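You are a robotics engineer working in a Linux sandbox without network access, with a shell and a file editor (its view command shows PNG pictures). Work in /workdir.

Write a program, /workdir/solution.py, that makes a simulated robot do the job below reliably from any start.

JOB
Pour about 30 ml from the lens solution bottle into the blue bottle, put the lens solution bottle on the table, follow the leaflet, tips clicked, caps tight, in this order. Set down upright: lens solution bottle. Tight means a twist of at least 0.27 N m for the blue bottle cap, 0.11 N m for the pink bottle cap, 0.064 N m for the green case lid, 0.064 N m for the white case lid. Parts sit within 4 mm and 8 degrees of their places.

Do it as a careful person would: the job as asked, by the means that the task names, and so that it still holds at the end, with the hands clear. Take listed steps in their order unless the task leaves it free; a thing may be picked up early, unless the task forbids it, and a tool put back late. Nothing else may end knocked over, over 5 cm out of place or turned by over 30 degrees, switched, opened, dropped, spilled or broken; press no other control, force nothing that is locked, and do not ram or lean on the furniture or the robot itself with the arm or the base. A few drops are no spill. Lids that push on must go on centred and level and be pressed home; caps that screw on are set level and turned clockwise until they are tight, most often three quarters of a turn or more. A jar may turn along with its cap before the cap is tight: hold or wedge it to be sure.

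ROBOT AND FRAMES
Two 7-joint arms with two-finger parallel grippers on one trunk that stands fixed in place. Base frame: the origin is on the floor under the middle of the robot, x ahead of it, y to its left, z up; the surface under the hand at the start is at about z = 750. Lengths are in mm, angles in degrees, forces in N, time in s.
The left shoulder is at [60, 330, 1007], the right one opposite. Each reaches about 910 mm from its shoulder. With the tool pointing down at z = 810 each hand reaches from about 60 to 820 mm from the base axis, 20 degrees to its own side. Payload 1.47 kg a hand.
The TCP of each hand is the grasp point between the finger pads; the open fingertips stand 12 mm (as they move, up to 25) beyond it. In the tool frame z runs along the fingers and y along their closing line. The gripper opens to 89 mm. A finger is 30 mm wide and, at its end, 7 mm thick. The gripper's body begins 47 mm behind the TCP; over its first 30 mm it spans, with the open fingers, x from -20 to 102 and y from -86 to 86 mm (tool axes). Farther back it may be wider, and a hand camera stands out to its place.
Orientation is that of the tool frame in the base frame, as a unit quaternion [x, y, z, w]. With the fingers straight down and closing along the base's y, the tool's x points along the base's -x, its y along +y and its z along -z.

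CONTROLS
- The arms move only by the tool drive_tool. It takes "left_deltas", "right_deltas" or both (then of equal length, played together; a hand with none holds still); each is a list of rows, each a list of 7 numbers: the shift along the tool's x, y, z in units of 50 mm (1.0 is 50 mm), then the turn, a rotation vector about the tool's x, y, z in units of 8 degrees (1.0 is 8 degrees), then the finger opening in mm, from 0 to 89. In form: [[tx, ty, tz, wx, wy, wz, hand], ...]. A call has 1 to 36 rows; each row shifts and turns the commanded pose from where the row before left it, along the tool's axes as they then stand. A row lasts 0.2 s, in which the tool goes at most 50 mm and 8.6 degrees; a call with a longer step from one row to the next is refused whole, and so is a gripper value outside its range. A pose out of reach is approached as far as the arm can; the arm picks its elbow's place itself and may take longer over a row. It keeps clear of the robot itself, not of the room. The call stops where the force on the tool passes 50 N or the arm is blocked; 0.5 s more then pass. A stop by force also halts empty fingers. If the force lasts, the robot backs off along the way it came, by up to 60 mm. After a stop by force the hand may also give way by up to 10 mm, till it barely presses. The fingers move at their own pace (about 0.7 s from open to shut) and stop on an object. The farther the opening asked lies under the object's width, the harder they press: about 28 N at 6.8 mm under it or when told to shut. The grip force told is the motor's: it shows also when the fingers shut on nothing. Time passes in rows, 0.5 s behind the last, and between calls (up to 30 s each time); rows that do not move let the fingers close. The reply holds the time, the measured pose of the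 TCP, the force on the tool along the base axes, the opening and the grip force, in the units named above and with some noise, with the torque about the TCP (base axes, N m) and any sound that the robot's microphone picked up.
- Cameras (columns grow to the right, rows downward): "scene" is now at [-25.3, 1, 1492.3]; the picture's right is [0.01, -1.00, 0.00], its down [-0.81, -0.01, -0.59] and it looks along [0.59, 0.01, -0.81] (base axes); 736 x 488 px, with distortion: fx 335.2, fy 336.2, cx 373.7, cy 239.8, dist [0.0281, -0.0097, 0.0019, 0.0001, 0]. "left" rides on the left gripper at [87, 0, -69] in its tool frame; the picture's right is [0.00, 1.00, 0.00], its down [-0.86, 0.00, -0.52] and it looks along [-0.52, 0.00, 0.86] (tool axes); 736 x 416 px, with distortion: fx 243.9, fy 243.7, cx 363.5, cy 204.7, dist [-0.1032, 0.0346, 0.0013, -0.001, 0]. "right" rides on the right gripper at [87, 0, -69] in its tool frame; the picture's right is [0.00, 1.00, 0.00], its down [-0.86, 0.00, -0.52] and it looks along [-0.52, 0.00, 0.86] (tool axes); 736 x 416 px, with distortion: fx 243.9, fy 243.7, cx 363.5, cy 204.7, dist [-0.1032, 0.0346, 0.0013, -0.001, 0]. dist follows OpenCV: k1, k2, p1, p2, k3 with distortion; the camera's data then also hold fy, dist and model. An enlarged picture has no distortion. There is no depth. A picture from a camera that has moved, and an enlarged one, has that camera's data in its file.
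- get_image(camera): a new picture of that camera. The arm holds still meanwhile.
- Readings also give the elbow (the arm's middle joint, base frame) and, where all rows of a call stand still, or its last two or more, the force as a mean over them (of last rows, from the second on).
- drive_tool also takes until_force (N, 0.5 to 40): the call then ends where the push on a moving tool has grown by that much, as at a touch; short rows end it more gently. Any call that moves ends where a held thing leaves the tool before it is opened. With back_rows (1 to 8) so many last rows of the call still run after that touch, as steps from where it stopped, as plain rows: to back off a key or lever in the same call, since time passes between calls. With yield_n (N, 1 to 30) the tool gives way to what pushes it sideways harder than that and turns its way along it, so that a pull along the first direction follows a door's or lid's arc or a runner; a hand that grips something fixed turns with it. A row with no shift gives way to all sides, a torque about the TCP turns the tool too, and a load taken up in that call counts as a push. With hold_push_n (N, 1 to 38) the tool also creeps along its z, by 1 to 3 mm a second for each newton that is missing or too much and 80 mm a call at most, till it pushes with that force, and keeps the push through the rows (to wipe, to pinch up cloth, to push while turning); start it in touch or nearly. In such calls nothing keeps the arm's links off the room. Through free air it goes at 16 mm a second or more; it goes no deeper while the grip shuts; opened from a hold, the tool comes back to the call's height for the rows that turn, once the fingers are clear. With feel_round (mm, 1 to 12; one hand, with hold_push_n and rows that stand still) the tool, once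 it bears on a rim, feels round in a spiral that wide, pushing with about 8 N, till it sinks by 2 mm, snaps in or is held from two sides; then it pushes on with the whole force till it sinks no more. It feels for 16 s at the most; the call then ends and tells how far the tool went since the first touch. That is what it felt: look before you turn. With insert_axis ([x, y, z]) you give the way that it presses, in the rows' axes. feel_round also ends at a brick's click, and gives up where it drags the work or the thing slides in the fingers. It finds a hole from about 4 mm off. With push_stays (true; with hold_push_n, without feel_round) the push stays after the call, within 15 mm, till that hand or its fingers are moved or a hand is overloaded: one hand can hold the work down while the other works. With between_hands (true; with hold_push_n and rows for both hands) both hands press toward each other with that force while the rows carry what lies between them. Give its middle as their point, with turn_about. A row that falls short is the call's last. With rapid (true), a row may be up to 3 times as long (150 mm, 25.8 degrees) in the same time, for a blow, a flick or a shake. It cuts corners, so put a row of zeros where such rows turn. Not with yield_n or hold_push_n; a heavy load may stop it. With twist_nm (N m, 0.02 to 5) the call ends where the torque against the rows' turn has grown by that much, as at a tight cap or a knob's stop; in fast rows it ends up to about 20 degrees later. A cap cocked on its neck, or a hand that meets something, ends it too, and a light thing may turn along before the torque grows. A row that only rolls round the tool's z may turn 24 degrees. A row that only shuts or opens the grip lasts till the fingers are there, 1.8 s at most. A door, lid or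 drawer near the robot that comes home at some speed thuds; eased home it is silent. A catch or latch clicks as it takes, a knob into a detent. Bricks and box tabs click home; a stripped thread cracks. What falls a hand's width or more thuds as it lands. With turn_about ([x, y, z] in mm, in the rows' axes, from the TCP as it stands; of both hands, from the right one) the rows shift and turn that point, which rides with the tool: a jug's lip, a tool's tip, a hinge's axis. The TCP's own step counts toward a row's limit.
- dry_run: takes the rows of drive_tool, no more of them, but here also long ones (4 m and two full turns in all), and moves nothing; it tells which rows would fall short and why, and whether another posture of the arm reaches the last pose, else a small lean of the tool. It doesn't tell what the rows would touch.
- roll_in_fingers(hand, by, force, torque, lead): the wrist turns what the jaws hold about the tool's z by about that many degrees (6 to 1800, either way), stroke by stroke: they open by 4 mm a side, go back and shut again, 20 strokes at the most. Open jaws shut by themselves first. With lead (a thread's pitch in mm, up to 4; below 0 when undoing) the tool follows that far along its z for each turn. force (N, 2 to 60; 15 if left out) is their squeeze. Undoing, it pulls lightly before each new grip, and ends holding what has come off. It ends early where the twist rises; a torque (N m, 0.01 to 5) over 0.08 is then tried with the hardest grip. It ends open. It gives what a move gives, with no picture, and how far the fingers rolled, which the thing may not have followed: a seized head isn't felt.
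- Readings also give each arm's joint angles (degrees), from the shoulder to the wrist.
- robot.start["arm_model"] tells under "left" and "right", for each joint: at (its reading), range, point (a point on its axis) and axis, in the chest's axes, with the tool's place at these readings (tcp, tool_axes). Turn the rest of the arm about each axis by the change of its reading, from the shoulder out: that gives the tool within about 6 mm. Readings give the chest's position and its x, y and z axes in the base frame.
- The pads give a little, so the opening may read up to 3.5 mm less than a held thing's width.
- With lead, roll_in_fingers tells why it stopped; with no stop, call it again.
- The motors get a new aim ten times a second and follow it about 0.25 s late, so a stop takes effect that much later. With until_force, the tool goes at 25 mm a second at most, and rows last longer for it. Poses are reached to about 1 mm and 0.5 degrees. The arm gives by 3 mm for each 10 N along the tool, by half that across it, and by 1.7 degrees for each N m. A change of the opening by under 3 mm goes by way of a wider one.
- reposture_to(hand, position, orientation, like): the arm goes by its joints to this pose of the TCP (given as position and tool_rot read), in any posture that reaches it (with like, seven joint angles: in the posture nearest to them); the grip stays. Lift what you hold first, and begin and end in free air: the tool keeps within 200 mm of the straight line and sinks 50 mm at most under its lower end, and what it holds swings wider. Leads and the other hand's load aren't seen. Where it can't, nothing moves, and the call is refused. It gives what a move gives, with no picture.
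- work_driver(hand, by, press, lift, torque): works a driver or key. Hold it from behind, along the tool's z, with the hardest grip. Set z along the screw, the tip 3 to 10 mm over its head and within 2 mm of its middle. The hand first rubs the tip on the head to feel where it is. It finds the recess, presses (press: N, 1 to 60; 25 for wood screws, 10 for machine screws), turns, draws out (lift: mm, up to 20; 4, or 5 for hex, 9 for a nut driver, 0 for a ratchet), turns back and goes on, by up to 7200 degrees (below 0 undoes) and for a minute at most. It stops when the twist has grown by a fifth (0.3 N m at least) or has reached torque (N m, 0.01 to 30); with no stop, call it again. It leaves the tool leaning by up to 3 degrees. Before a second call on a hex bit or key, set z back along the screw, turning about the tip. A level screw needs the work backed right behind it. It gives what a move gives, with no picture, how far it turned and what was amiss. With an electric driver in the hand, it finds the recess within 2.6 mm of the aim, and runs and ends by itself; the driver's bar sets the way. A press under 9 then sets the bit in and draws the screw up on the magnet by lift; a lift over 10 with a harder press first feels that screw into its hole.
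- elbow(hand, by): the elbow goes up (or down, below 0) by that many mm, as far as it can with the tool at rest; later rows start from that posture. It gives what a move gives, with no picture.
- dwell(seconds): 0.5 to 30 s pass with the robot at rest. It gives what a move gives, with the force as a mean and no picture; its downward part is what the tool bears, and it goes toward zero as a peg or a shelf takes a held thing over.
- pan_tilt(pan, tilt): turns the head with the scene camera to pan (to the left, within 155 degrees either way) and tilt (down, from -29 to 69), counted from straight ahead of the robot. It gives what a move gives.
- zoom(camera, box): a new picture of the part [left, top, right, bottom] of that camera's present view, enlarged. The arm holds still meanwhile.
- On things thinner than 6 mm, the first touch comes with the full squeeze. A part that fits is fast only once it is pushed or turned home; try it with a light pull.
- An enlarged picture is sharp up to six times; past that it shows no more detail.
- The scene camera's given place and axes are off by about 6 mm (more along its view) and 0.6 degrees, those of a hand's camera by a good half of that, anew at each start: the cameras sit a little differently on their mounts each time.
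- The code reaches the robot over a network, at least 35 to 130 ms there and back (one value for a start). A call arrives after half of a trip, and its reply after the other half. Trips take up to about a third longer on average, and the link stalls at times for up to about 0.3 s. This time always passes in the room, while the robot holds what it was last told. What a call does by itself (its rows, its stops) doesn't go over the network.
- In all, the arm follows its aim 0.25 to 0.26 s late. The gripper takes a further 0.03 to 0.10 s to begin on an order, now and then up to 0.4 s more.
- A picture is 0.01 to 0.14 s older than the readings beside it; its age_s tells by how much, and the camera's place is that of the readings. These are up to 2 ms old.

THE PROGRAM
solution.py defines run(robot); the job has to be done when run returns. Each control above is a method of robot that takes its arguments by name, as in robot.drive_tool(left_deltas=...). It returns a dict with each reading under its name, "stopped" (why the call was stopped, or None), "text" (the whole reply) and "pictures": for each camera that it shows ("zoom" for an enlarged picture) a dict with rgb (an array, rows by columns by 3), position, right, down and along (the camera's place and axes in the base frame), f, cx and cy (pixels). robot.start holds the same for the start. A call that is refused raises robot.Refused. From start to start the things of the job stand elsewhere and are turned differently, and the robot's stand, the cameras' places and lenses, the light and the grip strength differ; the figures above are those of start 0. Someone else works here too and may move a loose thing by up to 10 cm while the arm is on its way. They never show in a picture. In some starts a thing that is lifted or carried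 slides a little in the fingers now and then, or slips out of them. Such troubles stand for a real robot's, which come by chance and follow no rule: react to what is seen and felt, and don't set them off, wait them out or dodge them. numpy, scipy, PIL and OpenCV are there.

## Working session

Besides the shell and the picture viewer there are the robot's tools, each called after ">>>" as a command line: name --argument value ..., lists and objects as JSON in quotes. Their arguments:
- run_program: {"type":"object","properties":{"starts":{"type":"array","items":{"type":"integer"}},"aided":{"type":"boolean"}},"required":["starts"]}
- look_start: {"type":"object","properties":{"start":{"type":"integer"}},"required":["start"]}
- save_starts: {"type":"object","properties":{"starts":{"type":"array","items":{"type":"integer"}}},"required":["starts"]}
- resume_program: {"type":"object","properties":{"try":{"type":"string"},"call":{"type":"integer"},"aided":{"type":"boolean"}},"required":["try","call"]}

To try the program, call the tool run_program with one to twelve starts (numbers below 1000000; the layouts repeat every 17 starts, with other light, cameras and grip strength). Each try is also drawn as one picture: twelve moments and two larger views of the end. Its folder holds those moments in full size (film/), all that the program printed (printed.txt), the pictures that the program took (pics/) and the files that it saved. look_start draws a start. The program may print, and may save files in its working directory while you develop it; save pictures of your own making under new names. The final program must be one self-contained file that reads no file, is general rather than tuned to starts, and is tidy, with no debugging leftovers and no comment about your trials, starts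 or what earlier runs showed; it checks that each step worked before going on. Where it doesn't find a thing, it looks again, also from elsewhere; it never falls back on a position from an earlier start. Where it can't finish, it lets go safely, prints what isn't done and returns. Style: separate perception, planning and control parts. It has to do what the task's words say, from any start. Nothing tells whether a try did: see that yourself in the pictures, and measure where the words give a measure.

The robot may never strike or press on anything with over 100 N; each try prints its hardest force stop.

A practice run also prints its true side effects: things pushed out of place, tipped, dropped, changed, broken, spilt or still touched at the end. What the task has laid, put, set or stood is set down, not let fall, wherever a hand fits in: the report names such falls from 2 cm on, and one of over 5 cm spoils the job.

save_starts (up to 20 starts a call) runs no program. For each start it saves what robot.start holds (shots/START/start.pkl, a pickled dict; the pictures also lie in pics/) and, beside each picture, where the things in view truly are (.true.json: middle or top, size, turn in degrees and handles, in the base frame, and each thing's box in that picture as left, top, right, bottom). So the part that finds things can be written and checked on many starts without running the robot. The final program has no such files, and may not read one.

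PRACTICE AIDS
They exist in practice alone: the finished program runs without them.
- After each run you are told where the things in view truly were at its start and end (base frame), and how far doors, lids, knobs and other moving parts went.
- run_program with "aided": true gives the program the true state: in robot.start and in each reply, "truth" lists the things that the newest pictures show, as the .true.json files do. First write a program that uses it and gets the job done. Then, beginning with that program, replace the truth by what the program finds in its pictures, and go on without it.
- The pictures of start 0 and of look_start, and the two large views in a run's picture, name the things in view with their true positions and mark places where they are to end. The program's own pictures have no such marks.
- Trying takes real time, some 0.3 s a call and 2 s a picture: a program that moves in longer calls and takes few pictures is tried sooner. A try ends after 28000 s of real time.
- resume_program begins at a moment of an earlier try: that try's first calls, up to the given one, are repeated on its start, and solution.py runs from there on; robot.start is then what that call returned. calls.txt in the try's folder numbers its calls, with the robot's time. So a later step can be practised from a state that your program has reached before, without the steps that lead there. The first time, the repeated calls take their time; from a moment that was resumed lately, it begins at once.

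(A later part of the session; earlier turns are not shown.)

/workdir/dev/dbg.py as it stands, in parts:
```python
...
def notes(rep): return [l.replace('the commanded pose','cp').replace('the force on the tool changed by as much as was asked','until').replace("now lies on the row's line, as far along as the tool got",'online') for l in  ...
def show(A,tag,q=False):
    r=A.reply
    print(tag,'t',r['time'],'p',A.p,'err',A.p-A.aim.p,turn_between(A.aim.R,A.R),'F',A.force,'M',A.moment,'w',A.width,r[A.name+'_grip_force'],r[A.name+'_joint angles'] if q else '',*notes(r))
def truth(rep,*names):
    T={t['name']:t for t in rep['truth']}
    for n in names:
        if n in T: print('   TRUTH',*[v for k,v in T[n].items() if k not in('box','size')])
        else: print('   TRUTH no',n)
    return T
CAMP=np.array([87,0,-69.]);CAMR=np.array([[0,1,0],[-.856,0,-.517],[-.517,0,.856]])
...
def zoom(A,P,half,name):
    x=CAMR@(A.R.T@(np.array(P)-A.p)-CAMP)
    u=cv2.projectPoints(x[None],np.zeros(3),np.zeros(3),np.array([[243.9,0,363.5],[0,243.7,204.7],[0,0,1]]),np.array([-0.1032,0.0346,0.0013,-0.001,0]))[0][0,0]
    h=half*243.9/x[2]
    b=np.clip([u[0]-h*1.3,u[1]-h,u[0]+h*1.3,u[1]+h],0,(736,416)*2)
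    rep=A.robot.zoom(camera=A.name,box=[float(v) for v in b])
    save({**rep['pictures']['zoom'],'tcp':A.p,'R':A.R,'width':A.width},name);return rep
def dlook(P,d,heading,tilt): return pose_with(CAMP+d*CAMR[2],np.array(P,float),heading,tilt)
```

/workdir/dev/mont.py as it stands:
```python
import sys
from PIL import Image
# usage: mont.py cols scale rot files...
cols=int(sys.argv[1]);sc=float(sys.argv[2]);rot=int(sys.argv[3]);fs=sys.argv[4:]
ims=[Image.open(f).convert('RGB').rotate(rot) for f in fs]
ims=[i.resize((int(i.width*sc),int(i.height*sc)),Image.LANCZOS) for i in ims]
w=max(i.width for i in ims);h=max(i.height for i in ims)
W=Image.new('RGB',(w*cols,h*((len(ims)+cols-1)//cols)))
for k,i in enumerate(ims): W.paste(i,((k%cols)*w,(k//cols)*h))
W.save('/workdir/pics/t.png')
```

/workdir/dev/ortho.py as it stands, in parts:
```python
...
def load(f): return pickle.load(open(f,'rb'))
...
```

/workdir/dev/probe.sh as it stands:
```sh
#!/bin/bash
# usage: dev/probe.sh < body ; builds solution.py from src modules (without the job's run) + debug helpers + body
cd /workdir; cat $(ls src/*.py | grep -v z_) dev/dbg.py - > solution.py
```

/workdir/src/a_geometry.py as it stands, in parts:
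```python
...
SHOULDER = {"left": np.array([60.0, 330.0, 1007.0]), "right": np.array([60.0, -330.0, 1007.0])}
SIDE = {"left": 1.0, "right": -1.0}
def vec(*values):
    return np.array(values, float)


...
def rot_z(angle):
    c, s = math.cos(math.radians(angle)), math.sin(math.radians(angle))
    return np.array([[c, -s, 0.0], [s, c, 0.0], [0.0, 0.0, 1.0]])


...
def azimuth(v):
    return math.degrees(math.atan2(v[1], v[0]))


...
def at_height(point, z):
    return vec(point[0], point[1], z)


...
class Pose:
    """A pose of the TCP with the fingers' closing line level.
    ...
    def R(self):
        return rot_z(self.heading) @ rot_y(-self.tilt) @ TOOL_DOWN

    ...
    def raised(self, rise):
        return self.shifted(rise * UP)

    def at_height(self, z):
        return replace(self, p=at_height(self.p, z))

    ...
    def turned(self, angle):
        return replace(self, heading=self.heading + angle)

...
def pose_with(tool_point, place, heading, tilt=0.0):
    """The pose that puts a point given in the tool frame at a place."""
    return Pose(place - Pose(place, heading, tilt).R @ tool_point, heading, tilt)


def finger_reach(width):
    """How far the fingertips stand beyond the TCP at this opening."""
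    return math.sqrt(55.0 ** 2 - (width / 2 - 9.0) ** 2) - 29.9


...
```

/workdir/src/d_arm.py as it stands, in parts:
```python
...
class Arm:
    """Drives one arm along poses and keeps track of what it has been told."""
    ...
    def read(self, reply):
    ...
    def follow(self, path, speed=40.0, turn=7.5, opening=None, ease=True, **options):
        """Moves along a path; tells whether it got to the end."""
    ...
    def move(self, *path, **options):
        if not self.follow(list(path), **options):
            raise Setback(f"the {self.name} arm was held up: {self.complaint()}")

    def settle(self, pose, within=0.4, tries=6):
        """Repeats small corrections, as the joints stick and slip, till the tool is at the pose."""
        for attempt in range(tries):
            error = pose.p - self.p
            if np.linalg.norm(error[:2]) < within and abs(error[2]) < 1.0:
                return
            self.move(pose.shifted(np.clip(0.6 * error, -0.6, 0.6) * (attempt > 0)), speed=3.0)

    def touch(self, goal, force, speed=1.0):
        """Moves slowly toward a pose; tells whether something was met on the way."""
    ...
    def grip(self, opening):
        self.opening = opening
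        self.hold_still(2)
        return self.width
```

View /workdir/pics/t.png

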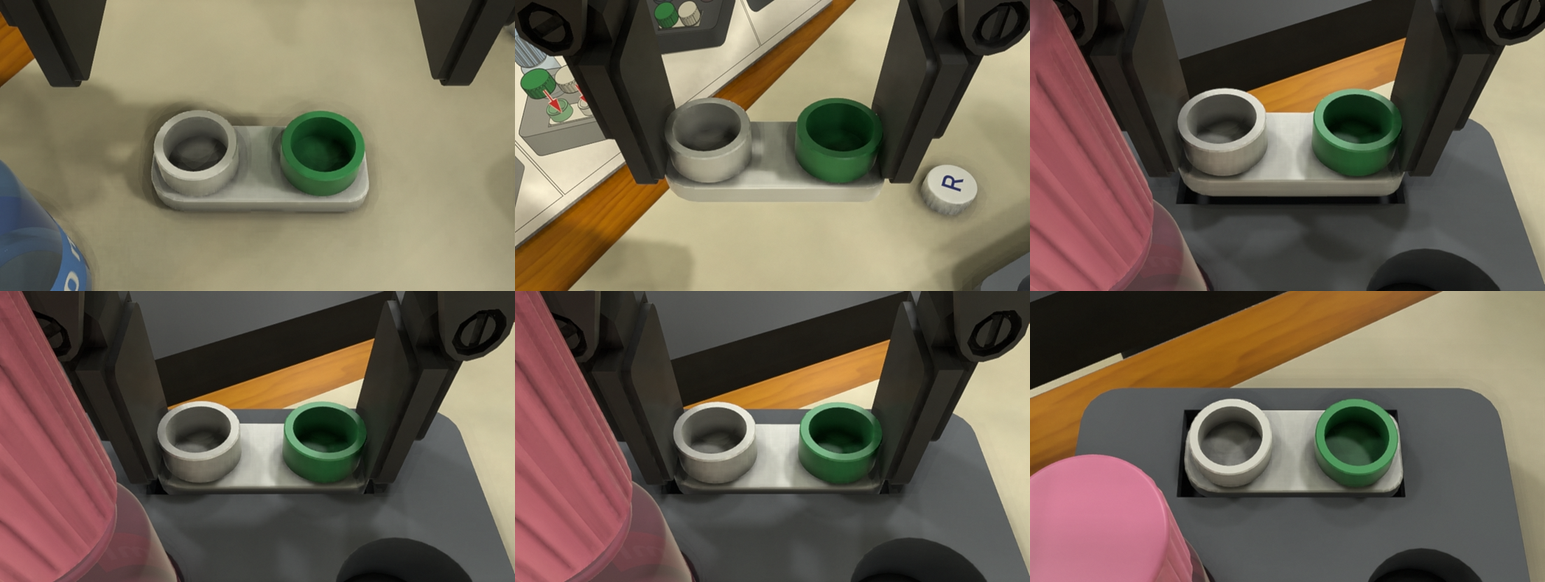

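```bash
cd /workdir
dev/probe.sh <<'E'
def run(robot):
    robot.start=robot.dwell(seconds=.5)
    L=Arm(robot,'left');A=Arm(robot,'right')
    T=truth(robot.get_image(camera='scene'),'twin case','travel caddy','white case lid','green case lid')
    cy=T['travel caddy']['yaw'];Rc=rot_z(cy)
    cup=np.array(T['twin case']['centre'])+Rc@[19,0,0]
    K=np.array(T['white case lid']['centre'])
    G=Pose(at_height(K,758+5+finger_reach(31)),40)
    A.move(G.at_height(920),G.raised(40),opening=45)
    A.move(G,speed=15);A.settle(G);A.grip(0);show(A,'grip')
    A.move(G.raised(120));truth(zoom(A,A.p-[0,0,25],30,'l_held'),'white case lid')
    hd=cy+180+32
    S=Pose(at_height(cup,797+5+finger_reach(31)),hd)
    A.move(S.raised(90));A.move(S.raised(2),speed=10);A.settle(S.raised(2))
    def both(n): truth(zoom(A,at_height(cup,795),35,n),'white case lid','twin case','travel caddy')
    both('l_above')
    A.touch(S.raised(-14),3);show(A,'down');both('l_down')
    G=A.aim
    for k in range(22):
        if k: A.grip(0)
        ok=A.follow([G.turned(-24).raised(-1.5)],turn=8,ease=False,twist_nm=0.07);show(A,'turn%d'%k)
        if not ok or A.moment[2]>.06: break
        G=G.raised(-.15)
        A.grip(35);A.move(G,turn=8,ease=False)
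        if k%3==0: both('s%d'%k)
    both('seat')
    for k in range(3):
        A.grip(35);A.move(G);A.grip(0);A.move(G.raised(-4))
        for i in range(8):
            A.follow([A.aim.turned(-3)],ease=False);A.read(robot.dwell(seconds=.5))
            print(k,i,A.moment,A.force,A.width,notes(A.reply)[:-1])
        both('t%d'%k)
E
```

```text
(no output)
```

>>> resume_program --try "022_start6" --call 86 --aided true

```text
start 6: the program ran to its end; ended at 271 s after 127 calls; force stops 0; side effects: set lid white is still touched; picture: runs/023_start6/film.png
truly, at the start (base frame, mm): lens solution bottle middle [385.0, 372.0, 828.0], turned -132.0 degrees; blue bottle middle [511.0, 87.0, 796.0], turned 46.0 degrees; table top [665.0, 80.0, 750.0], turned -90.0 degrees; travel caddy middle [317.0, -65.0, 772.0], turned -118.0 degrees; pink bottle middle [496.0, -308.0, 796.0], turned -132.0 degrees; twin case middle [479.0, 17.0, 767.0], turned 34.0 degrees; blue dropper tip middle [285.0, 215.0, 770.0], turned 165.0 degrees; blue bottle cap middle [515.0, 146.0, 775.0], turned 18.0 degrees; pink dropper tip middle [505.0, -194.0, 770.0], turned 8.0 degrees; pink bottle cap middle [332.0, -276.0, 775.0], turned 1.0 degrees; green case lid middle [332.0, 249.0, 764.0], turned -67.0 degrees; white case lid middle [424.0, -104.0, 764.0], turned -80.0 degrees; cream work board middle [415.0, -55.0, 754.0], turned -89.0 degrees; lens solution bottle flip lid middle [523.0, 446.0, 771.0], turned to -0.0 degrees (shut 0.0, open 150.0); lens solution bottle cap middle [523.0, 445.0, 759.0], turned -72.0 degrees; leaflet middle [715.0, -70.0, 883.0], turned -94.0 degrees
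truly, at the end (base frame, mm): lens solution bottle middle [385.0, 372.0, 828.0], turned -132.0 degrees; blue bottle middle [511.0, 87.0, 796.0], turned 46.0 degrees; table top [665.0, 80.0, 750.0], turned -90.0 degrees; travel caddy middle [312.0, -92.0, 772.0], turned -163.0 degrees; pink bottle middle [282.0, -125.0, 800.0], turned -99.0 degrees; twin case middle [304.0, -66.0, 788.0], turned -165.0 degrees; blue dropper tip middle [285.0, 215.0, 770.0], turned 165.0 degrees; blue bottle cap middle [516.0, 146.0, 775.0], turned 18.0 degrees; pink bottle cap middle [282.0, -125.0, 846.0], turned 161.0 degrees; green case lid middle [332.0, 249.0, 764.0], turned -67.0 degrees; white case lid middle [286.0, -70.0, 794.0], turned 18.0 degrees; cream work board middle [415.0, -55.0, 754.0], turned -89.0 degrees; leaflet middle [715.0, -70.0, 883.0], turned -94.0 degrees; lens solution bottle flip lid middle [523.0, 446.0, 771.0], turned to -0.0 degrees (shut 0.0, open 150.0)
truly, parts that move: lens solution bottle flip lid turns from 0 (shut) to 150 (open) degrees: -0 at the start, -0 to -0 on the way, -0 at the end
TH white case lid [285.0, -73.0, 795.0] 99.0 0 [788.0, 801.0]
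   TRUTH twin case [294.0, -57.0, 788.0] -119.0 0 [779.0, 797.0]
   TRUTH travel caddy [318.0, -69.0, 772.0] -117.0 0 [758.0, 786.0]
turn10 t 212.2 p [285.7 -73.7 817.3] err [0. 0. 0.] [ 0.02 -0.    0.  ] F [0.1 0.2 0.5] M [-0.04 -0.01  0.01] w 30.7 27.7  right joints allow a turn about the tool's z of: [240.0, -150.0] stopped in row 4 (right hand): the torque grew by the amount asked; cp is now the measured one
   TRUTH white case lid [286.0, -74.0, 794.0] 78.0 0 [788.0, 801.0]
   TRUTH twin case [294.0, -57.0, 788.0] -116.0 0 [779.0, 798.0]
   TRUTH travel caddy [318.0, -69.0, 772.0] -117.0 0 [758.0, 786.0]
0 0 [-0.01  0.04  0.07] [-2.65 -1.3   7.45] 30.8 []
0 1 [-0.04  0.07  0.09] [-2.7  -1.26  7.29] 30.8 []
0 2 [-0.03  0.05  0.08] [-3.22 -1.06  6.91] 30.8 []
0 3 [-0.04  0.01  0.08] [-2.83 -0.65  9.17] 30.8 []
0 4 [-0.05  0.04  0.24] [-3.37 -0.59  9.21] 30.8 []
0 5 [-0.01  0.01  0.3 ] [-1.    1.05  8.  ] 30.8 []
0 6 [-0.01 -0.01  0.31] [-1.06  0.44  8.16] 30.8 []
0 7 [0.02 0.   0.3 ] [-0.86  0.51  8.29] 30.8 []
   TRUTH white case lid [286.0, -73.0, 794.0] 55.0 0 [787.0, 801.0]
   TRUTH twin case [298.0, -58.0, 788.0] -128.0 0 [779.0, 797.0]
   TRUTH travel caddy [319.0, -74.0, 772.0] -126.0 0 [758.0, 786.0]
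1 0 [ 0.12 -0.01  0.3 ] [-1.29  0.71  6.36] 30.5 []
1 1 [ 0.07 -0.04  0.31] [-1.48  1.48  7.64] 30.5 []
1 2 [-0.02 -0.01  0.38] [-1.25  0.21  8.22] 30.5 []
1 3 [ 0.03 -0.02  0.28] [-0.57  0.93  7.8 ] 30.5 []
1 4 [ 0.01 -0.05  0.35] [-2.04 -0.47  8.67] 30.5 []
1 5 [-0.04 -0.01  0.31] [-0.77 -1.22  8.57] 30.5 []
1 6 [-0.01  0.04  0.27] [-0.24  1.01  6.61] 30.5 []
1 7 [-0.03  0.09  0.28] [-0.08  0.54  8.77] 30.5 []
   TRUTH white case lid [286.0, -73.0, 794.0] 36.0 1 [787.0, 801.0]
   TRUTH twin case [302.0, -63.0, 788.0] -147.0 1 [779.0, 798.0]
   TRUTH travel caddy [317.0, -85.0, 772.0] -145.0 0 [758.0, 786.0]
2 0 [0.02 0.09 0.19] [-1.99 -3.71  8.03] 31.4 []
2 1 [0.05 0.16 0.28] [-2.5  -2.91  9.03] 31.4 []
2 2 [0.05 0.13 0.21] [-1.54 -0.88  6.72] 30.7 []
2 3 [0.02 0.14 0.25] [-2.06 -1.52  7.09] 30.7 []
2 4 [0.08 0.13 0.24] [-1.74 -0.46  6.32] 30.7 []
2 5 [0.06 0.13 0.21] [-1.87  0.06  6.63] 30.7 []
2 6 [0.02 0.08 0.23] [-0.55 -0.74  6.23] 30.7 []
2 7 [0.09 0.06 0.16] [0.18 1.08 3.57] 30.7 []
   TRUTH white case lid [286.0, -70.0, 794.0] 18.0 1 [787.0, 801.0]
   TRUTH twin case [304.0, -66.0, 788.0] -165.0 1 [779.0, 798.0]
   TRUTH travel caddy [312.0, -92.0, 772.0] -163.0 0 [758.0, 786.0]
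```

```bash
cd /workdir; cat runs/023_start6/printed.txt | sed "s/[a-z]* joints allow.*0\]//g; s/'//g" | cut -c1-200 | head -52
```

```text
   TRUTH twin case [294.0, -57.0, 788.0] -118.0 0 [779.0, 797.0]
   TRUTH travel caddy [318.0, -70.0, 772.0] -117.0 0 [758.0, 786.0]
   TRUTH white case lid [424.0, -104.0, 764.0] -80.0 0 [758.0, 771.0]
   TRUTH green case lid [332.0, 249.0, 764.0] -67.0 0 [758.0, 771.0]
grip t 149.7 p [ 423.8 -104.3  787.7] err [-0.44  0.3   0.1 ] [-0.36 -0.01 -0.13] F [ 0.14  0.12 -0.15] M [ 0.02  0.   -0.01] w 30.7 28.2  
   TRUTH white case lid [424.0, -102.0, 885.0] -80.0 1 [878.0, 892.0]
   TRUTH white case lid [285.0, -74.0, 807.0] -25.0 1 [800.0, 814.0]
   TRUTH twin case [294.0, -57.0, 788.0] -118.0 0 [779.0, 797.0]
   TRUTH travel caddy [318.0, -70.0, 772.0] -117.0 0 [758.0, 786.0]
down t 159.7 p [285.7 -73.6 819.5] err [0.33 0.33 0.  ] [-0.15 -0.17 -0.19] F [ 0.7  0.5 -1.2] M [ 0.   -0.04 -0.01] w 30.7 27.8   stopped in row 12 (right hand): until; cp online
   TRUTH white case lid [286.0, -73.0, 797.0] -24.0 1 [790.0, 804.0]
   TRUTH twin case [294.0, -56.0, 789.0] -117.0 1 [779.0, 798.0]
   TRUTH travel caddy [318.0, -70.0, 772.0] -117.0 0 [758.0, 786.0]
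turn0 t 160.9 p [285.5 -73.8 818.7] err [0.13 0.13 0.7 ] [-0.25 -0.04 -0.04] F [-1.  -0.7  3.1] M [-0.04 -0.03  0.01] w 30.7 28.3  
   TRUTH white case lid [286.0, -74.0, 796.0] -48.0 0 [790.0, 803.0]
   TRUTH twin case [295.0, -57.0, 788.0] -118.0 0 [779.0, 797.0]
   TRUTH travel caddy [318.0, -70.0, 772.0] -117.0 0 [758.0, 786.0]
turn1 t 166.0 p [285.8 -73.1 818.7] err [0.43 0.83 0.85] [0.09 0.07 0.22] F [ 0.2 -1.7  5.2] M [ 0.04 -0.01  0.  ] w 30.8 27.6  
turn2 t 171.2 p [285.7 -74.2 818. ] err [ 0.33 -0.27  0.3 ] [ 0.09  0.07 -0.2 ] F [0.  1.4 0. ] M [-0.04  0.02  0.  ] w 31.0 28.1  
turn3 t 176.2 p [285.9 -74.4 818.5] err [ 0.53 -0.47  0.95] [0.03 0.16 0.12] F [ 1.  -0.2  2.5] M [-0.01  0.02  0.02] w 30.8 28.4  
   TRUTH white case lid [286.0, -74.0, 796.0] -118.0 0 [789.0, 802.0]
   TRUTH twin case [295.0, -57.0, 788.0] -118.0 0 [779.0, 797.0]
   TRUTH travel caddy [318.0, -70.0, 772.0] -117.0 0 [758.0, 786.0]
turn4 t 181.3 p [285.3 -73.4 818.2] err [-0.07  0.53  0.8 ] [-0.19 -0.13 -0.04] F [0.  0.5 0.1] M [-0.01  0.01  0.  ] w 30.8 28.2  
turn5 t 186.4 p [285.4 -73.1 818.5] err [0.03 0.83 1.25] [-0.16  0.03 -0.29] F [-1.  -0.5  2.7] M [-0.01  0.01  0.01] w 30.8 27.8  
turn6 t 191.4 p [285.5 -73.7 818.1] err [0.13 0.23 1.  ] [ 0.16 -0.03  0.22] F [-1.  -0.8  2.5] M [0.02 0.03 0.02] w 30.3 27.4  
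   TRUTH white case lid [285.0, -73.0, 795.0] 171.0 0 [789.0, 802.0]
   TRUTH twin case [295.0, -57.0, 788.0] -119.0 0 [779.0, 797.0]
   TRUTH travel caddy [318.0, -70.0, 772.0] -117.0 0 [758.0, 786.0]
turn7 t 196.4 p [285.3 -73.4 817.8] err [-0.07  0.53  0.85] [ 0.09  0.07 -0.29] F [-0.9 -1.5  5. ] M [ 0.03 -0.01  0.  ] w 31.1 28.4  
turn8 t 201.6 p [285.6 -73.9 817.8] err [0.23 0.03 1.  ] [-0.07  0.09 -0.04] F [-0.7 -1.3  2.5] M [-0.01 -0.01  0.01] w 30.6 28.0  
turn9 t 206.6 p [285.2 -73.3 816.6] err [-0.17  0.63 -0.05] [-0.07  0.09 -0.04] F [ 0.2 -1.   0.6] M [-0.01 -0.04  0.05] w 30.6 28.2  
   TRUTH white case lid [285.0, -73.0, 795.0] 99.0 0 [788.0, 801.0]
   TRUTH twin case [294.0, -57.0, 788.0] -119.0 0 [779.0, 797.0]
   TRUTH travel caddy [318.0, -69.0, 772.0] -117.0 0 [758.0, 786.0]
turn10 t 212.2 p [285.7 -73.7 817.3] err [0. 0. 0.] [ 0.02 -0.    0.  ] F [0.1 0.2 0.5] M [-0.04 -0.01  0.01] w 30.7 27.7   stopped in row 4 (right hand): the torque grew by the amount asked; cp is no
   TRUTH white case lid [286.0, -74.0, 794.0] 78.0 0 [788.0, 801.0]
   TRUTH twin case [294.0, -57.0, 788.0] -116.0 0 [779.0, 798.0]
   TRUTH travel caddy [318.0, -69.0, 772.0] -117.0 0 [758.0, 786.0]
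0 0 [-0.01  0.04  0.07] [-2.65 -1.3   7.45] 30.8 []
0 1 [-0.04  0.07  0.09] [-2.7  -1.26  7.29] 30.8 []
0 2 [-0.03  0.05  0.08] [-3.22 -1.06  6.91] 30.8 []
0 3 [-0.04  0.01  0.08] [-2.83 -0.65  9.17] 30.8 []
0 4 [-0.05  0.04  0.24] [-3.37 -0.59  9.21] 30.8 []
0 5 [-0.01  0.01  0.3 ] [-1.    1.05  8.  ] 30.8 []
0 6 [-0.01 -0.01  0.31] [-1.06  0.44  8.16] 30.8 []
0 7 [0.02 0.   0.3 ] [-0.86  0.51  8.29] 30.8 []
   TRUTH white case lid [286.0, -73.0, 794.0] 55.0 0 [787.0, 801.0]
   TRUTH twin case [298.0, -58.0, 788.0] -128.0 0 [779.0, 797.0]
   TRUTH travel caddy [319.0, -74.0, 772.0] -126.0 0 [758.0, 786.0]
1 0 [ 0.12 -0.01  0.3 ] [-1.29  0.71  6.36] 30.5 []
1 1 [ 0.07 -0.04  0.31] [-1.48  1.48  7.64] 30.5 []
```

```bash
cd /workdir
cd runs/012_start6; python3 ../../dev/mont.py 3 0.72 180 w77.png w79.png w80.png v81.png w81.png v82.png w82.png w83.png end.png; ls ../013_start6; sed -n '74,120p' ../013_start6/solution.py
```

```text
calls.txt
end.pkl
end.png
film
film.png
p00.pkl
p00.png
p01.pkl
p01.png
p02.pkl
p02.png
p03.pkl
p03.png
p04.pkl
p04.png
p05.pkl
p05.png
p06.pkl
p06.png
p07.pkl
p07.png
p08.pkl
p08.png
p09.pkl
p09.png
p10.pkl
p10.png
p11.pkl
p11.png
pics
printed.txt
solution.py
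def run(robot):
    robot.start=robot.dwell(seconds=.5)
    L=Arm(robot,'left');A=Arm(robot,'right');L.w=0
    S=np.array([385,372,750.]);B=np.array([511,87,834.])
    az=-80;pitch=20;gz=72;d=6
    Rg=Rz(az)@Ry(-(90-pitch))@DOWN@Rz(180)
    lipT=Rg.T@(S+[0,0,157]+Rz(az)@[10,0,0]-np.array([383.7,377.9,824.6]))
    az2=-60
    def pose(t,h,back=-2):
        R=Rz(az2)@Ry(t)@Ry(-(90-pitch))@DOWN@Rz(180)
        return B+[0,0,h]-Rz(az2)@[back,0,0]-R@lipT,R
    L.go(*pose(73,17),step=5,turn=1);L.go(*pose(76,8),step=2,turn=.5);L.go(*pose(77,7),step=2,turn=.3);L.show('t77')
    robot.dwell(seconds=3)
    A.zoom(B+[0,0,-25],55,'p00')
    k=0
    for t in (80,80.7,81.4):
        L.go(*pose(t,7),step=5,turn=.5);L.show('t%g'%t)
        for i in range(3):
            k+=1;A.zoom(B+[0,0,-25],55,'p%02d'%k)
    L.go(*pose(76,8),step=5,turn=2.5);L.show('back');A.zoom(B+[0,0,-25],55,'p10')
    robot.dwell(seconds=3);A.zoom(B+[0,0,-25],55,'p11')
    L.go(*pose(66,35),step=20,turn=3);L.show('t66')
    rep=robot.dwell(seconds=30);L.take(rep);L.show('dw')
    A.zoom(B+[0,0,-35],70,'end')
```

View /workdir/pics/t.png

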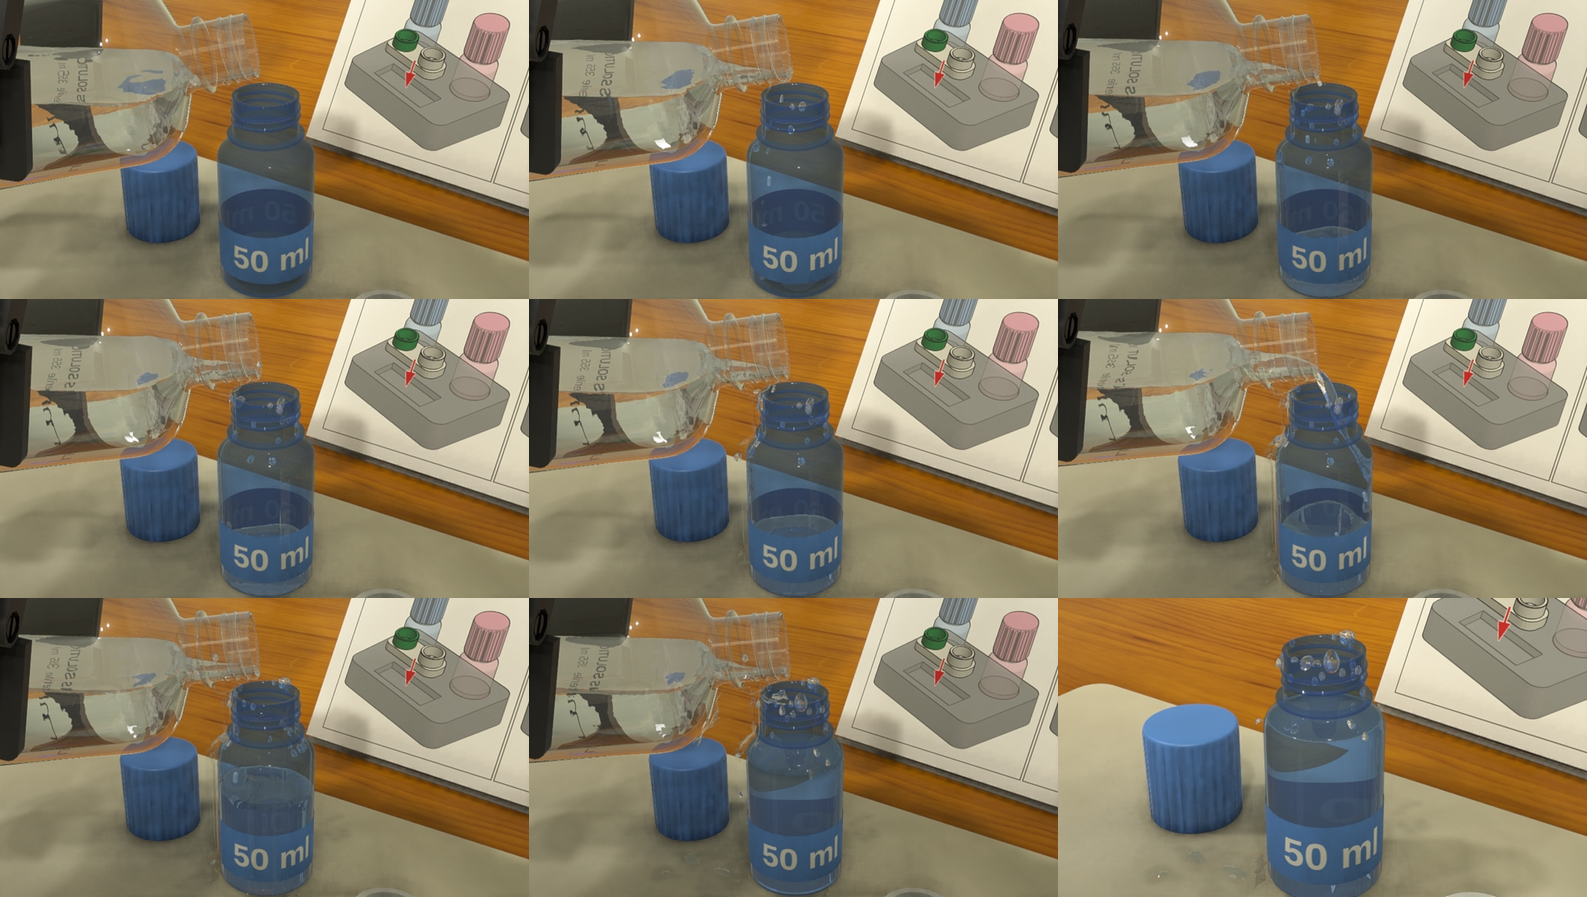

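```bash
cd /workdir/runs/013_start6; python3 ../../dev/mont.py 4 0.55 180 p0[1-9].png p1*.png end.png; cat calls.txt | tail -28 | tr '\n' ';'; cut -c1-150 printed.txt
```

```text
15 31.4 s drive_tool;16 33.4 s drive_tool;17 33.5 s zoom;18 34.5 s dwell;19 36.4 s drive_tool;20 38.4 s drive_tool;21 39.7 s drive_tool;22 43.3 s dwell;23 43.3 s zoom;24 45.3 s drive_tool;25 45.3 s zoom;26 45.4 s zoom;27 45.5 s zoom;28 46.4 s drive_tool;29 46.5 s zoom;30 46.6 s zoom;31 46.6 s zoom;32 47.6 s drive_tool;33 47.6 s zoom;34 47.7 s zoom;35 47.8 s zoom;36 48.9 s drive_tool;37 49.0 s zoom;38 52.5 s dwell;39 52.6 s zoom;40 53.9 s drive_tool;41 84.5 s dwell;42 84.5 s zoom;t77 t 39.7 p [468.8 156.4 838.1] dcmd [-1.03 -1.4   0.01] [-0.46  0.01  0.06] F [-0.5, 0.5, -3.1] M [-0.05, -0.05, 0.0] w 65.1 28.4 q7 -39.3 []
t80 t 45.3 p [468.  156.8 841. ] dcmd [-1.81 -1.03 -1.48] [-0.1  -0.27  0.01] F [-0.2, 0.3, -3.4] M [-0.03, -0.02, -0.03] w 65.1 28.5 q7 -37.4 []
t80.7 t 46.4 p [468.4 158.7 842.6] dcmd [-1.42  0.89 -0.91] [-0.16 -0.13 -0.04] F [-0.1, 0.3, -3.3] M [-0.03, -0.02, 0.03] w 65.1 27.7 q7 -37.4 []
t81.4 t 47.6 p [469.6 159.1 843.7] dcmd [-0.24  1.33 -0.83] [-0.07  0.04 -0.03] F [1.0, 0.4, -2.8] M [-0.05, 0.01, 0.02] w 65.1 28.1 q7 -37.4 []
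back t 48.9 p [469.1 157.5 836.7] dcmd [-0.76 -0.24 -0.93] [-0.15 -0.22  0.03] F [-0.1, -1.3, -3.5] M [-0.03, -0.01, -0.01] w 65.1 28.1 q7 -39.4 []
t66 t 53.9 p [470.6 155.7 849.9] dcmd [-0.28 -0.28 -0.23] [-0.1  -0.05 -0.06] F [0.3, -0.1, -2.7] M [-0.01, -0.01, 0.03] w 65.1 27.4 q7 -44.1 []
dw t 84.5 p [470.4 155.8 849.8] dcmd [-0.48 -0.18 -0.33] [-0.04  0.05 -0.16] F [-0.03, -0.01, -2.93] M [-0.03, 0.0, 0.02] w 65.1 27.9 q7 -44.1 []
```

View /workdir/pics/t.png

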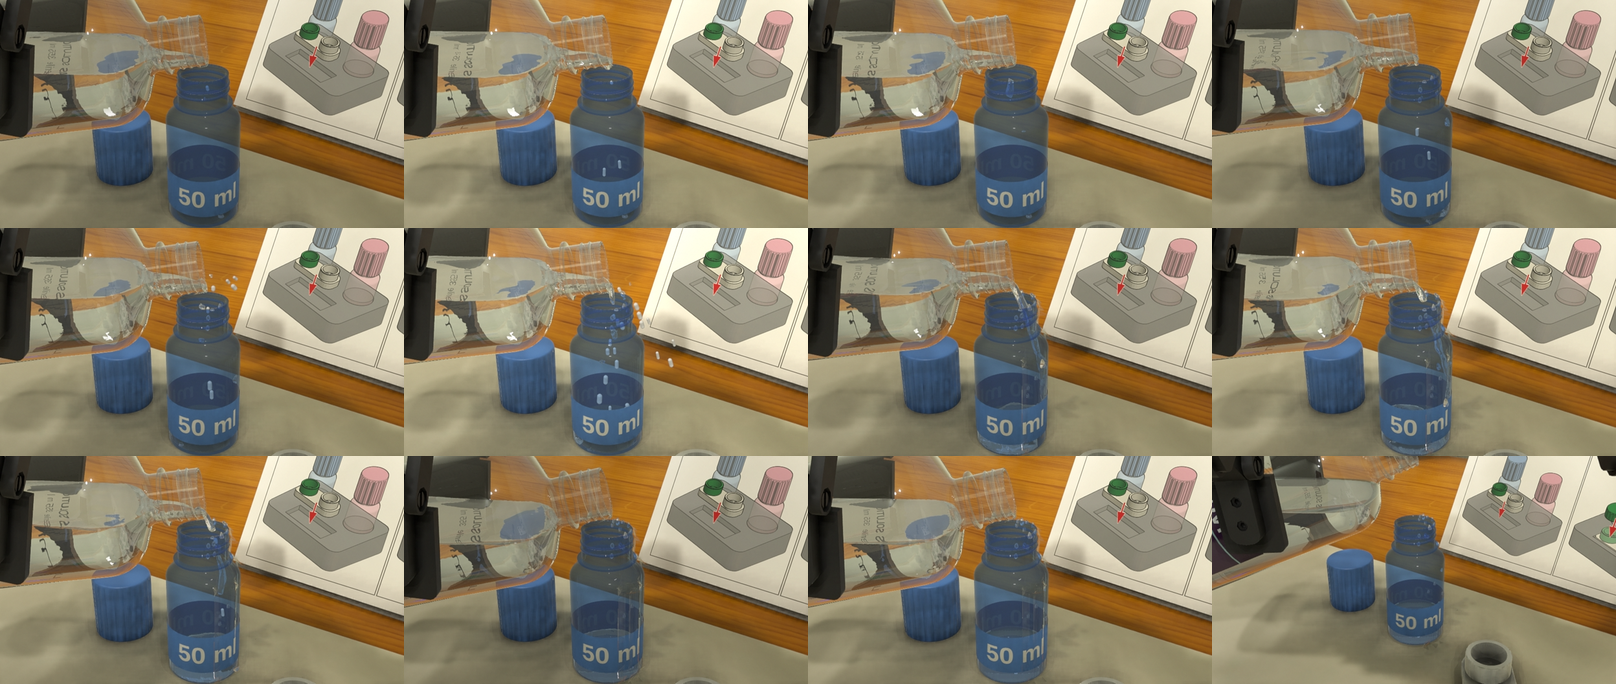

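```bash
cd /workdir; python3 - <<'E'
s=open('runs/014_start6/solution.py').read()
s=s.replace("back=-18","back=25").replace("pose(79.6,12)","pose(80,12)").replace("for i in range(4):\n        robot.dwell(seconds=1)","for i in range(2):\n        robot.dwell(seconds=2.5)")
open('solution.py','w').write(s)
E
```

```text
(no output)
```

>>> resume_program --try "012_start6" --call 17 --aided true

```text
start 6: the program ran to its end; ended at 51 s after 11 calls; force stops 0; side effects: solution tipped; spilled 5 ml or g; solution is still touched; something was spilt; picture: runs/024_start6/film.png
truly, at the start (base frame, mm): lens solution bottle middle [385.0, 372.0, 828.0], turned -132.0 degrees; blue bottle middle [511.0, 87.0, 796.0], turned 46.0 degrees; table top [665.0, 80.0, 750.0], turned -90.0 degrees; travel caddy middle [317.0, -65.0, 772.0], turned -118.0 degrees; pink bottle middle [496.0, -308.0, 796.0], turned -132.0 degrees; twin case middle [479.0, 17.0, 767.0], turned 34.0 degrees; blue dropper tip middle [285.0, 215.0, 770.0], turned 165.0 degrees; blue bottle cap middle [515.0, 146.0, 775.0], turned 18.0 degrees; pink dropper tip middle [505.0, -194.0, 770.0], turned 8.0 degrees; pink bottle cap middle [332.0, -276.0, 775.0], turned 1.0 degrees; green case lid middle [332.0, 249.0, 764.0], turned -67.0 degrees; white case lid middle [424.0, -104.0, 764.0], turned -80.0 degrees; cream work board middle [415.0, -55.0, 754.0], turned -89.0 degrees; lens solution bottle flip lid middle [523.0, 446.0, 771.0], turned to -0.0 degrees (shut 0.0, open 150.0); lens solution bottle cap middle [523.0, 445.0, 759.0], turned -72.0 degrees; leaflet middle [715.0, -70.0, 883.0], turned -94.0 degrees
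truly, at the end (base frame, mm): lens solution bottle middle [460.0, 174.0, 847.0], turned -132.0 degrees; blue bottle middle [511.0, 87.0, 796.0], turned 46.0 degrees; table top [665.0, 80.0, 750.0], turned -90.0 degrees; travel caddy middle [317.0, -65.0, 772.0], turned -118.0 degrees; pink bottle middle [496.0, -308.0, 796.0], turned -132.0 degrees; twin case middle [479.0, 17.0, 767.0], turned 34.0 degrees; blue dropper tip middle [285.0, 215.0, 770.0], turned 165.0 degrees; blue bottle cap middle [515.0, 146.0, 775.0], turned 18.0 degrees; pink dropper tip middle [505.0, -194.0, 770.0], turned 8.0 degrees; pink bottle cap middle [332.0, -276.0, 775.0], turned 1.0 degrees; green case lid middle [332.0, 249.0, 764.0], turned -67.0 degrees; white case lid middle [424.0, -104.0, 764.0], turned -80.0 degrees; cream work board middle [415.0, -55.0, 754.0], turned -89.0 degrees; lens solution bottle flip lid middle [523.0, 446.0, 771.0], turned to -0.0 degrees (shut 0.0, open 150.0); lens solution bottle cap middle [523.0, 445.0, 759.0], turned -72.0 degrees; leaflet middle [715.0, -70.0, 883.0], turned -94.0 degrees
truly, parts that move: lens solution bottle flip lid turns from 0 (shut) to 150 (open) degrees: -0 at the start, -0 to -0 on the way, -0 at the end
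t77 t 39.7 p [455.2 179.6 843.7] dcmd [-1.13 -1.58  0.61] [-0.2   0.   -0.01] F [-0.6, -0.5, -3.1] M [0.0, -0.04, 0.01] w 65.1 27.9 q7 -38.0 []
t66 t 51.3 p [456.9 179.5 850.6] dcmd [-0.48  0.14  0.47] [-0.12 -0.3   0.2 ] F [0.0, 0.4, -2.9] M [-0.08, -0.01, -0.01] w 65.1 27.9 q7 -42.9 []
```

```bash
cd /workdir
python3 - <<'E'
import pickle,numpy as np
d=pickle.load(open('runs/022_start6/k_pre.pkl','rb'));print({k:v for k,v in d.items() if k!='rgb'})
E
dev/probe.sh <<'E'
def keep(A,rep,key,name):
    pic=rep['pictures'][key]
    ok,buf=cv2.imencode('.png',pic['rgb'][:,:,::-1])
    pickle.dump({**pic,'rgb':None,'png':buf,'tcp':A.p,'R':A.R,'width':A.width,'hand':A.name,'truth':rep['truth']},open(name+'.pk','wb'))
def wide(A,name): 
    rep=A.robot.get_image(camera=A.name);keep(A,rep,A.name,name);return rep
def zm(A,P,half,name):
    x=CAMR@(A.R.T@(np.array(P)-A.p)-CAMP)
    u=cv2.projectPoints(x[None],np.zeros(3),np.zeros(3),np.array([[243.9,0,363.5],[0,243.7,204.7],[0,0,1]]),np.array([-0.1032,0.0346,0.0013,-0.001,0]))[0][0,0]
    h=half*243.9/x[2]
    b=np.clip([u[0]-h*1.3,u[1]-h,u[0]+h*1.3,u[1]+h],0,(736,416)*2)
    keep(A,A.robot.zoom(camera=A.name,box=[float(v) for v in b]),'zoom',name)
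def run(robot):
    t0=time.time()
    arms={n:Arm(robot,n) for n in('left','right')}
    T={t['name']:t for t in robot.start['truth']}
    park={n:Pose(vec(250,560*SIDE[n],1150),0) for n in arms}
    for n,A in arms.items(): A.move(Pose(vec(330,300*SIDE[n],1150),-60*SIDE[n]),park[n]);show(A,'park',1)
    for n,A in arms.items():
        for k,(x,y) in enumerate(((430,400),(450,130),(400,-130))):
            A.move(pose_with(CAMP,vec(x,y*SIDE[n],1180),0,31));T.update({t['name']:t for t in wide(A,'s_%s%d'%(n,k))['truth']})
        C=at_height(T['travel caddy']['centre'],786);az=azimuth(C-SHOULDER[n])
        for k,(dh,tilt,d) in enumerate(((-90,5,270),(0,50,260),(0,20,330),(90,5,270))):
            A.move(dlook(C,d,az+dh,tilt));zm(A,C,95,'c_%s%d'%(n,k));show(A,'cal',1)
        A.move(A.aim.at_height(1000))
        for name,t in T.items():
            if name.split()[0] in('blue','pink','green','white','twin') and (t['centre'][1]>-30)==(n=='left') and 'foot_top_z' in t and t['centre'][0]<680:
                P=np.array(t['centre']);top=t['foot_top_z'][1];az=azimuth(P-SHOULDER[n])
                G=Pose(at_height(P,max(top,800)+50),az+(70 if az>0 else -70))
                A.move(G.at_height(950),G,opening=55 if name!='twin case' else 75);zm(A,P,(top-758)*.3+(30 if name!='twin case' else 45),'p_'+name.replace(' ','_'));A.move(G.at_height(950))
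        if n=='left':
            P=np.array(T['lens solution bottle']['centre'])
            A.move(A.aim.at_height(1100))
            for k,(hd,tilt,d) in enumerate(((0,31,330),(-60,70,300),(-20,60,300))):
                A.move(dlook(P,d,hd,tilt),opening=89);zm(A,P,95,'l_%d'%k);show(A,'lens',1)
        A.move(A.aim.at_height(1100),park[n])
    print('real',time.time()-t0)
E
```

```text
{'position': array([432.1,  88.2, 905.6]), 'right': array([ 0.8308,  0.5566, -0.0033]), 'down': array([ 0.4776, -0.7097,  0.5179]), 'along': array([ 0.286 , -0.4319, -0.8554]), 'f': 725.1, 'cx': 364.9, 'cy': 193.8, 'age_s': 0.047, 'tcp': array([479.4,  15.8, 836.9]), 'R': array([[-0.55621549,  0.83103597, -0.00188444],
       [ 0.83103597,  0.55620748, -0.00352882],
       [-0.00188444, -0.00352882, -0.999992  ]]), 'width': 72.7}
```

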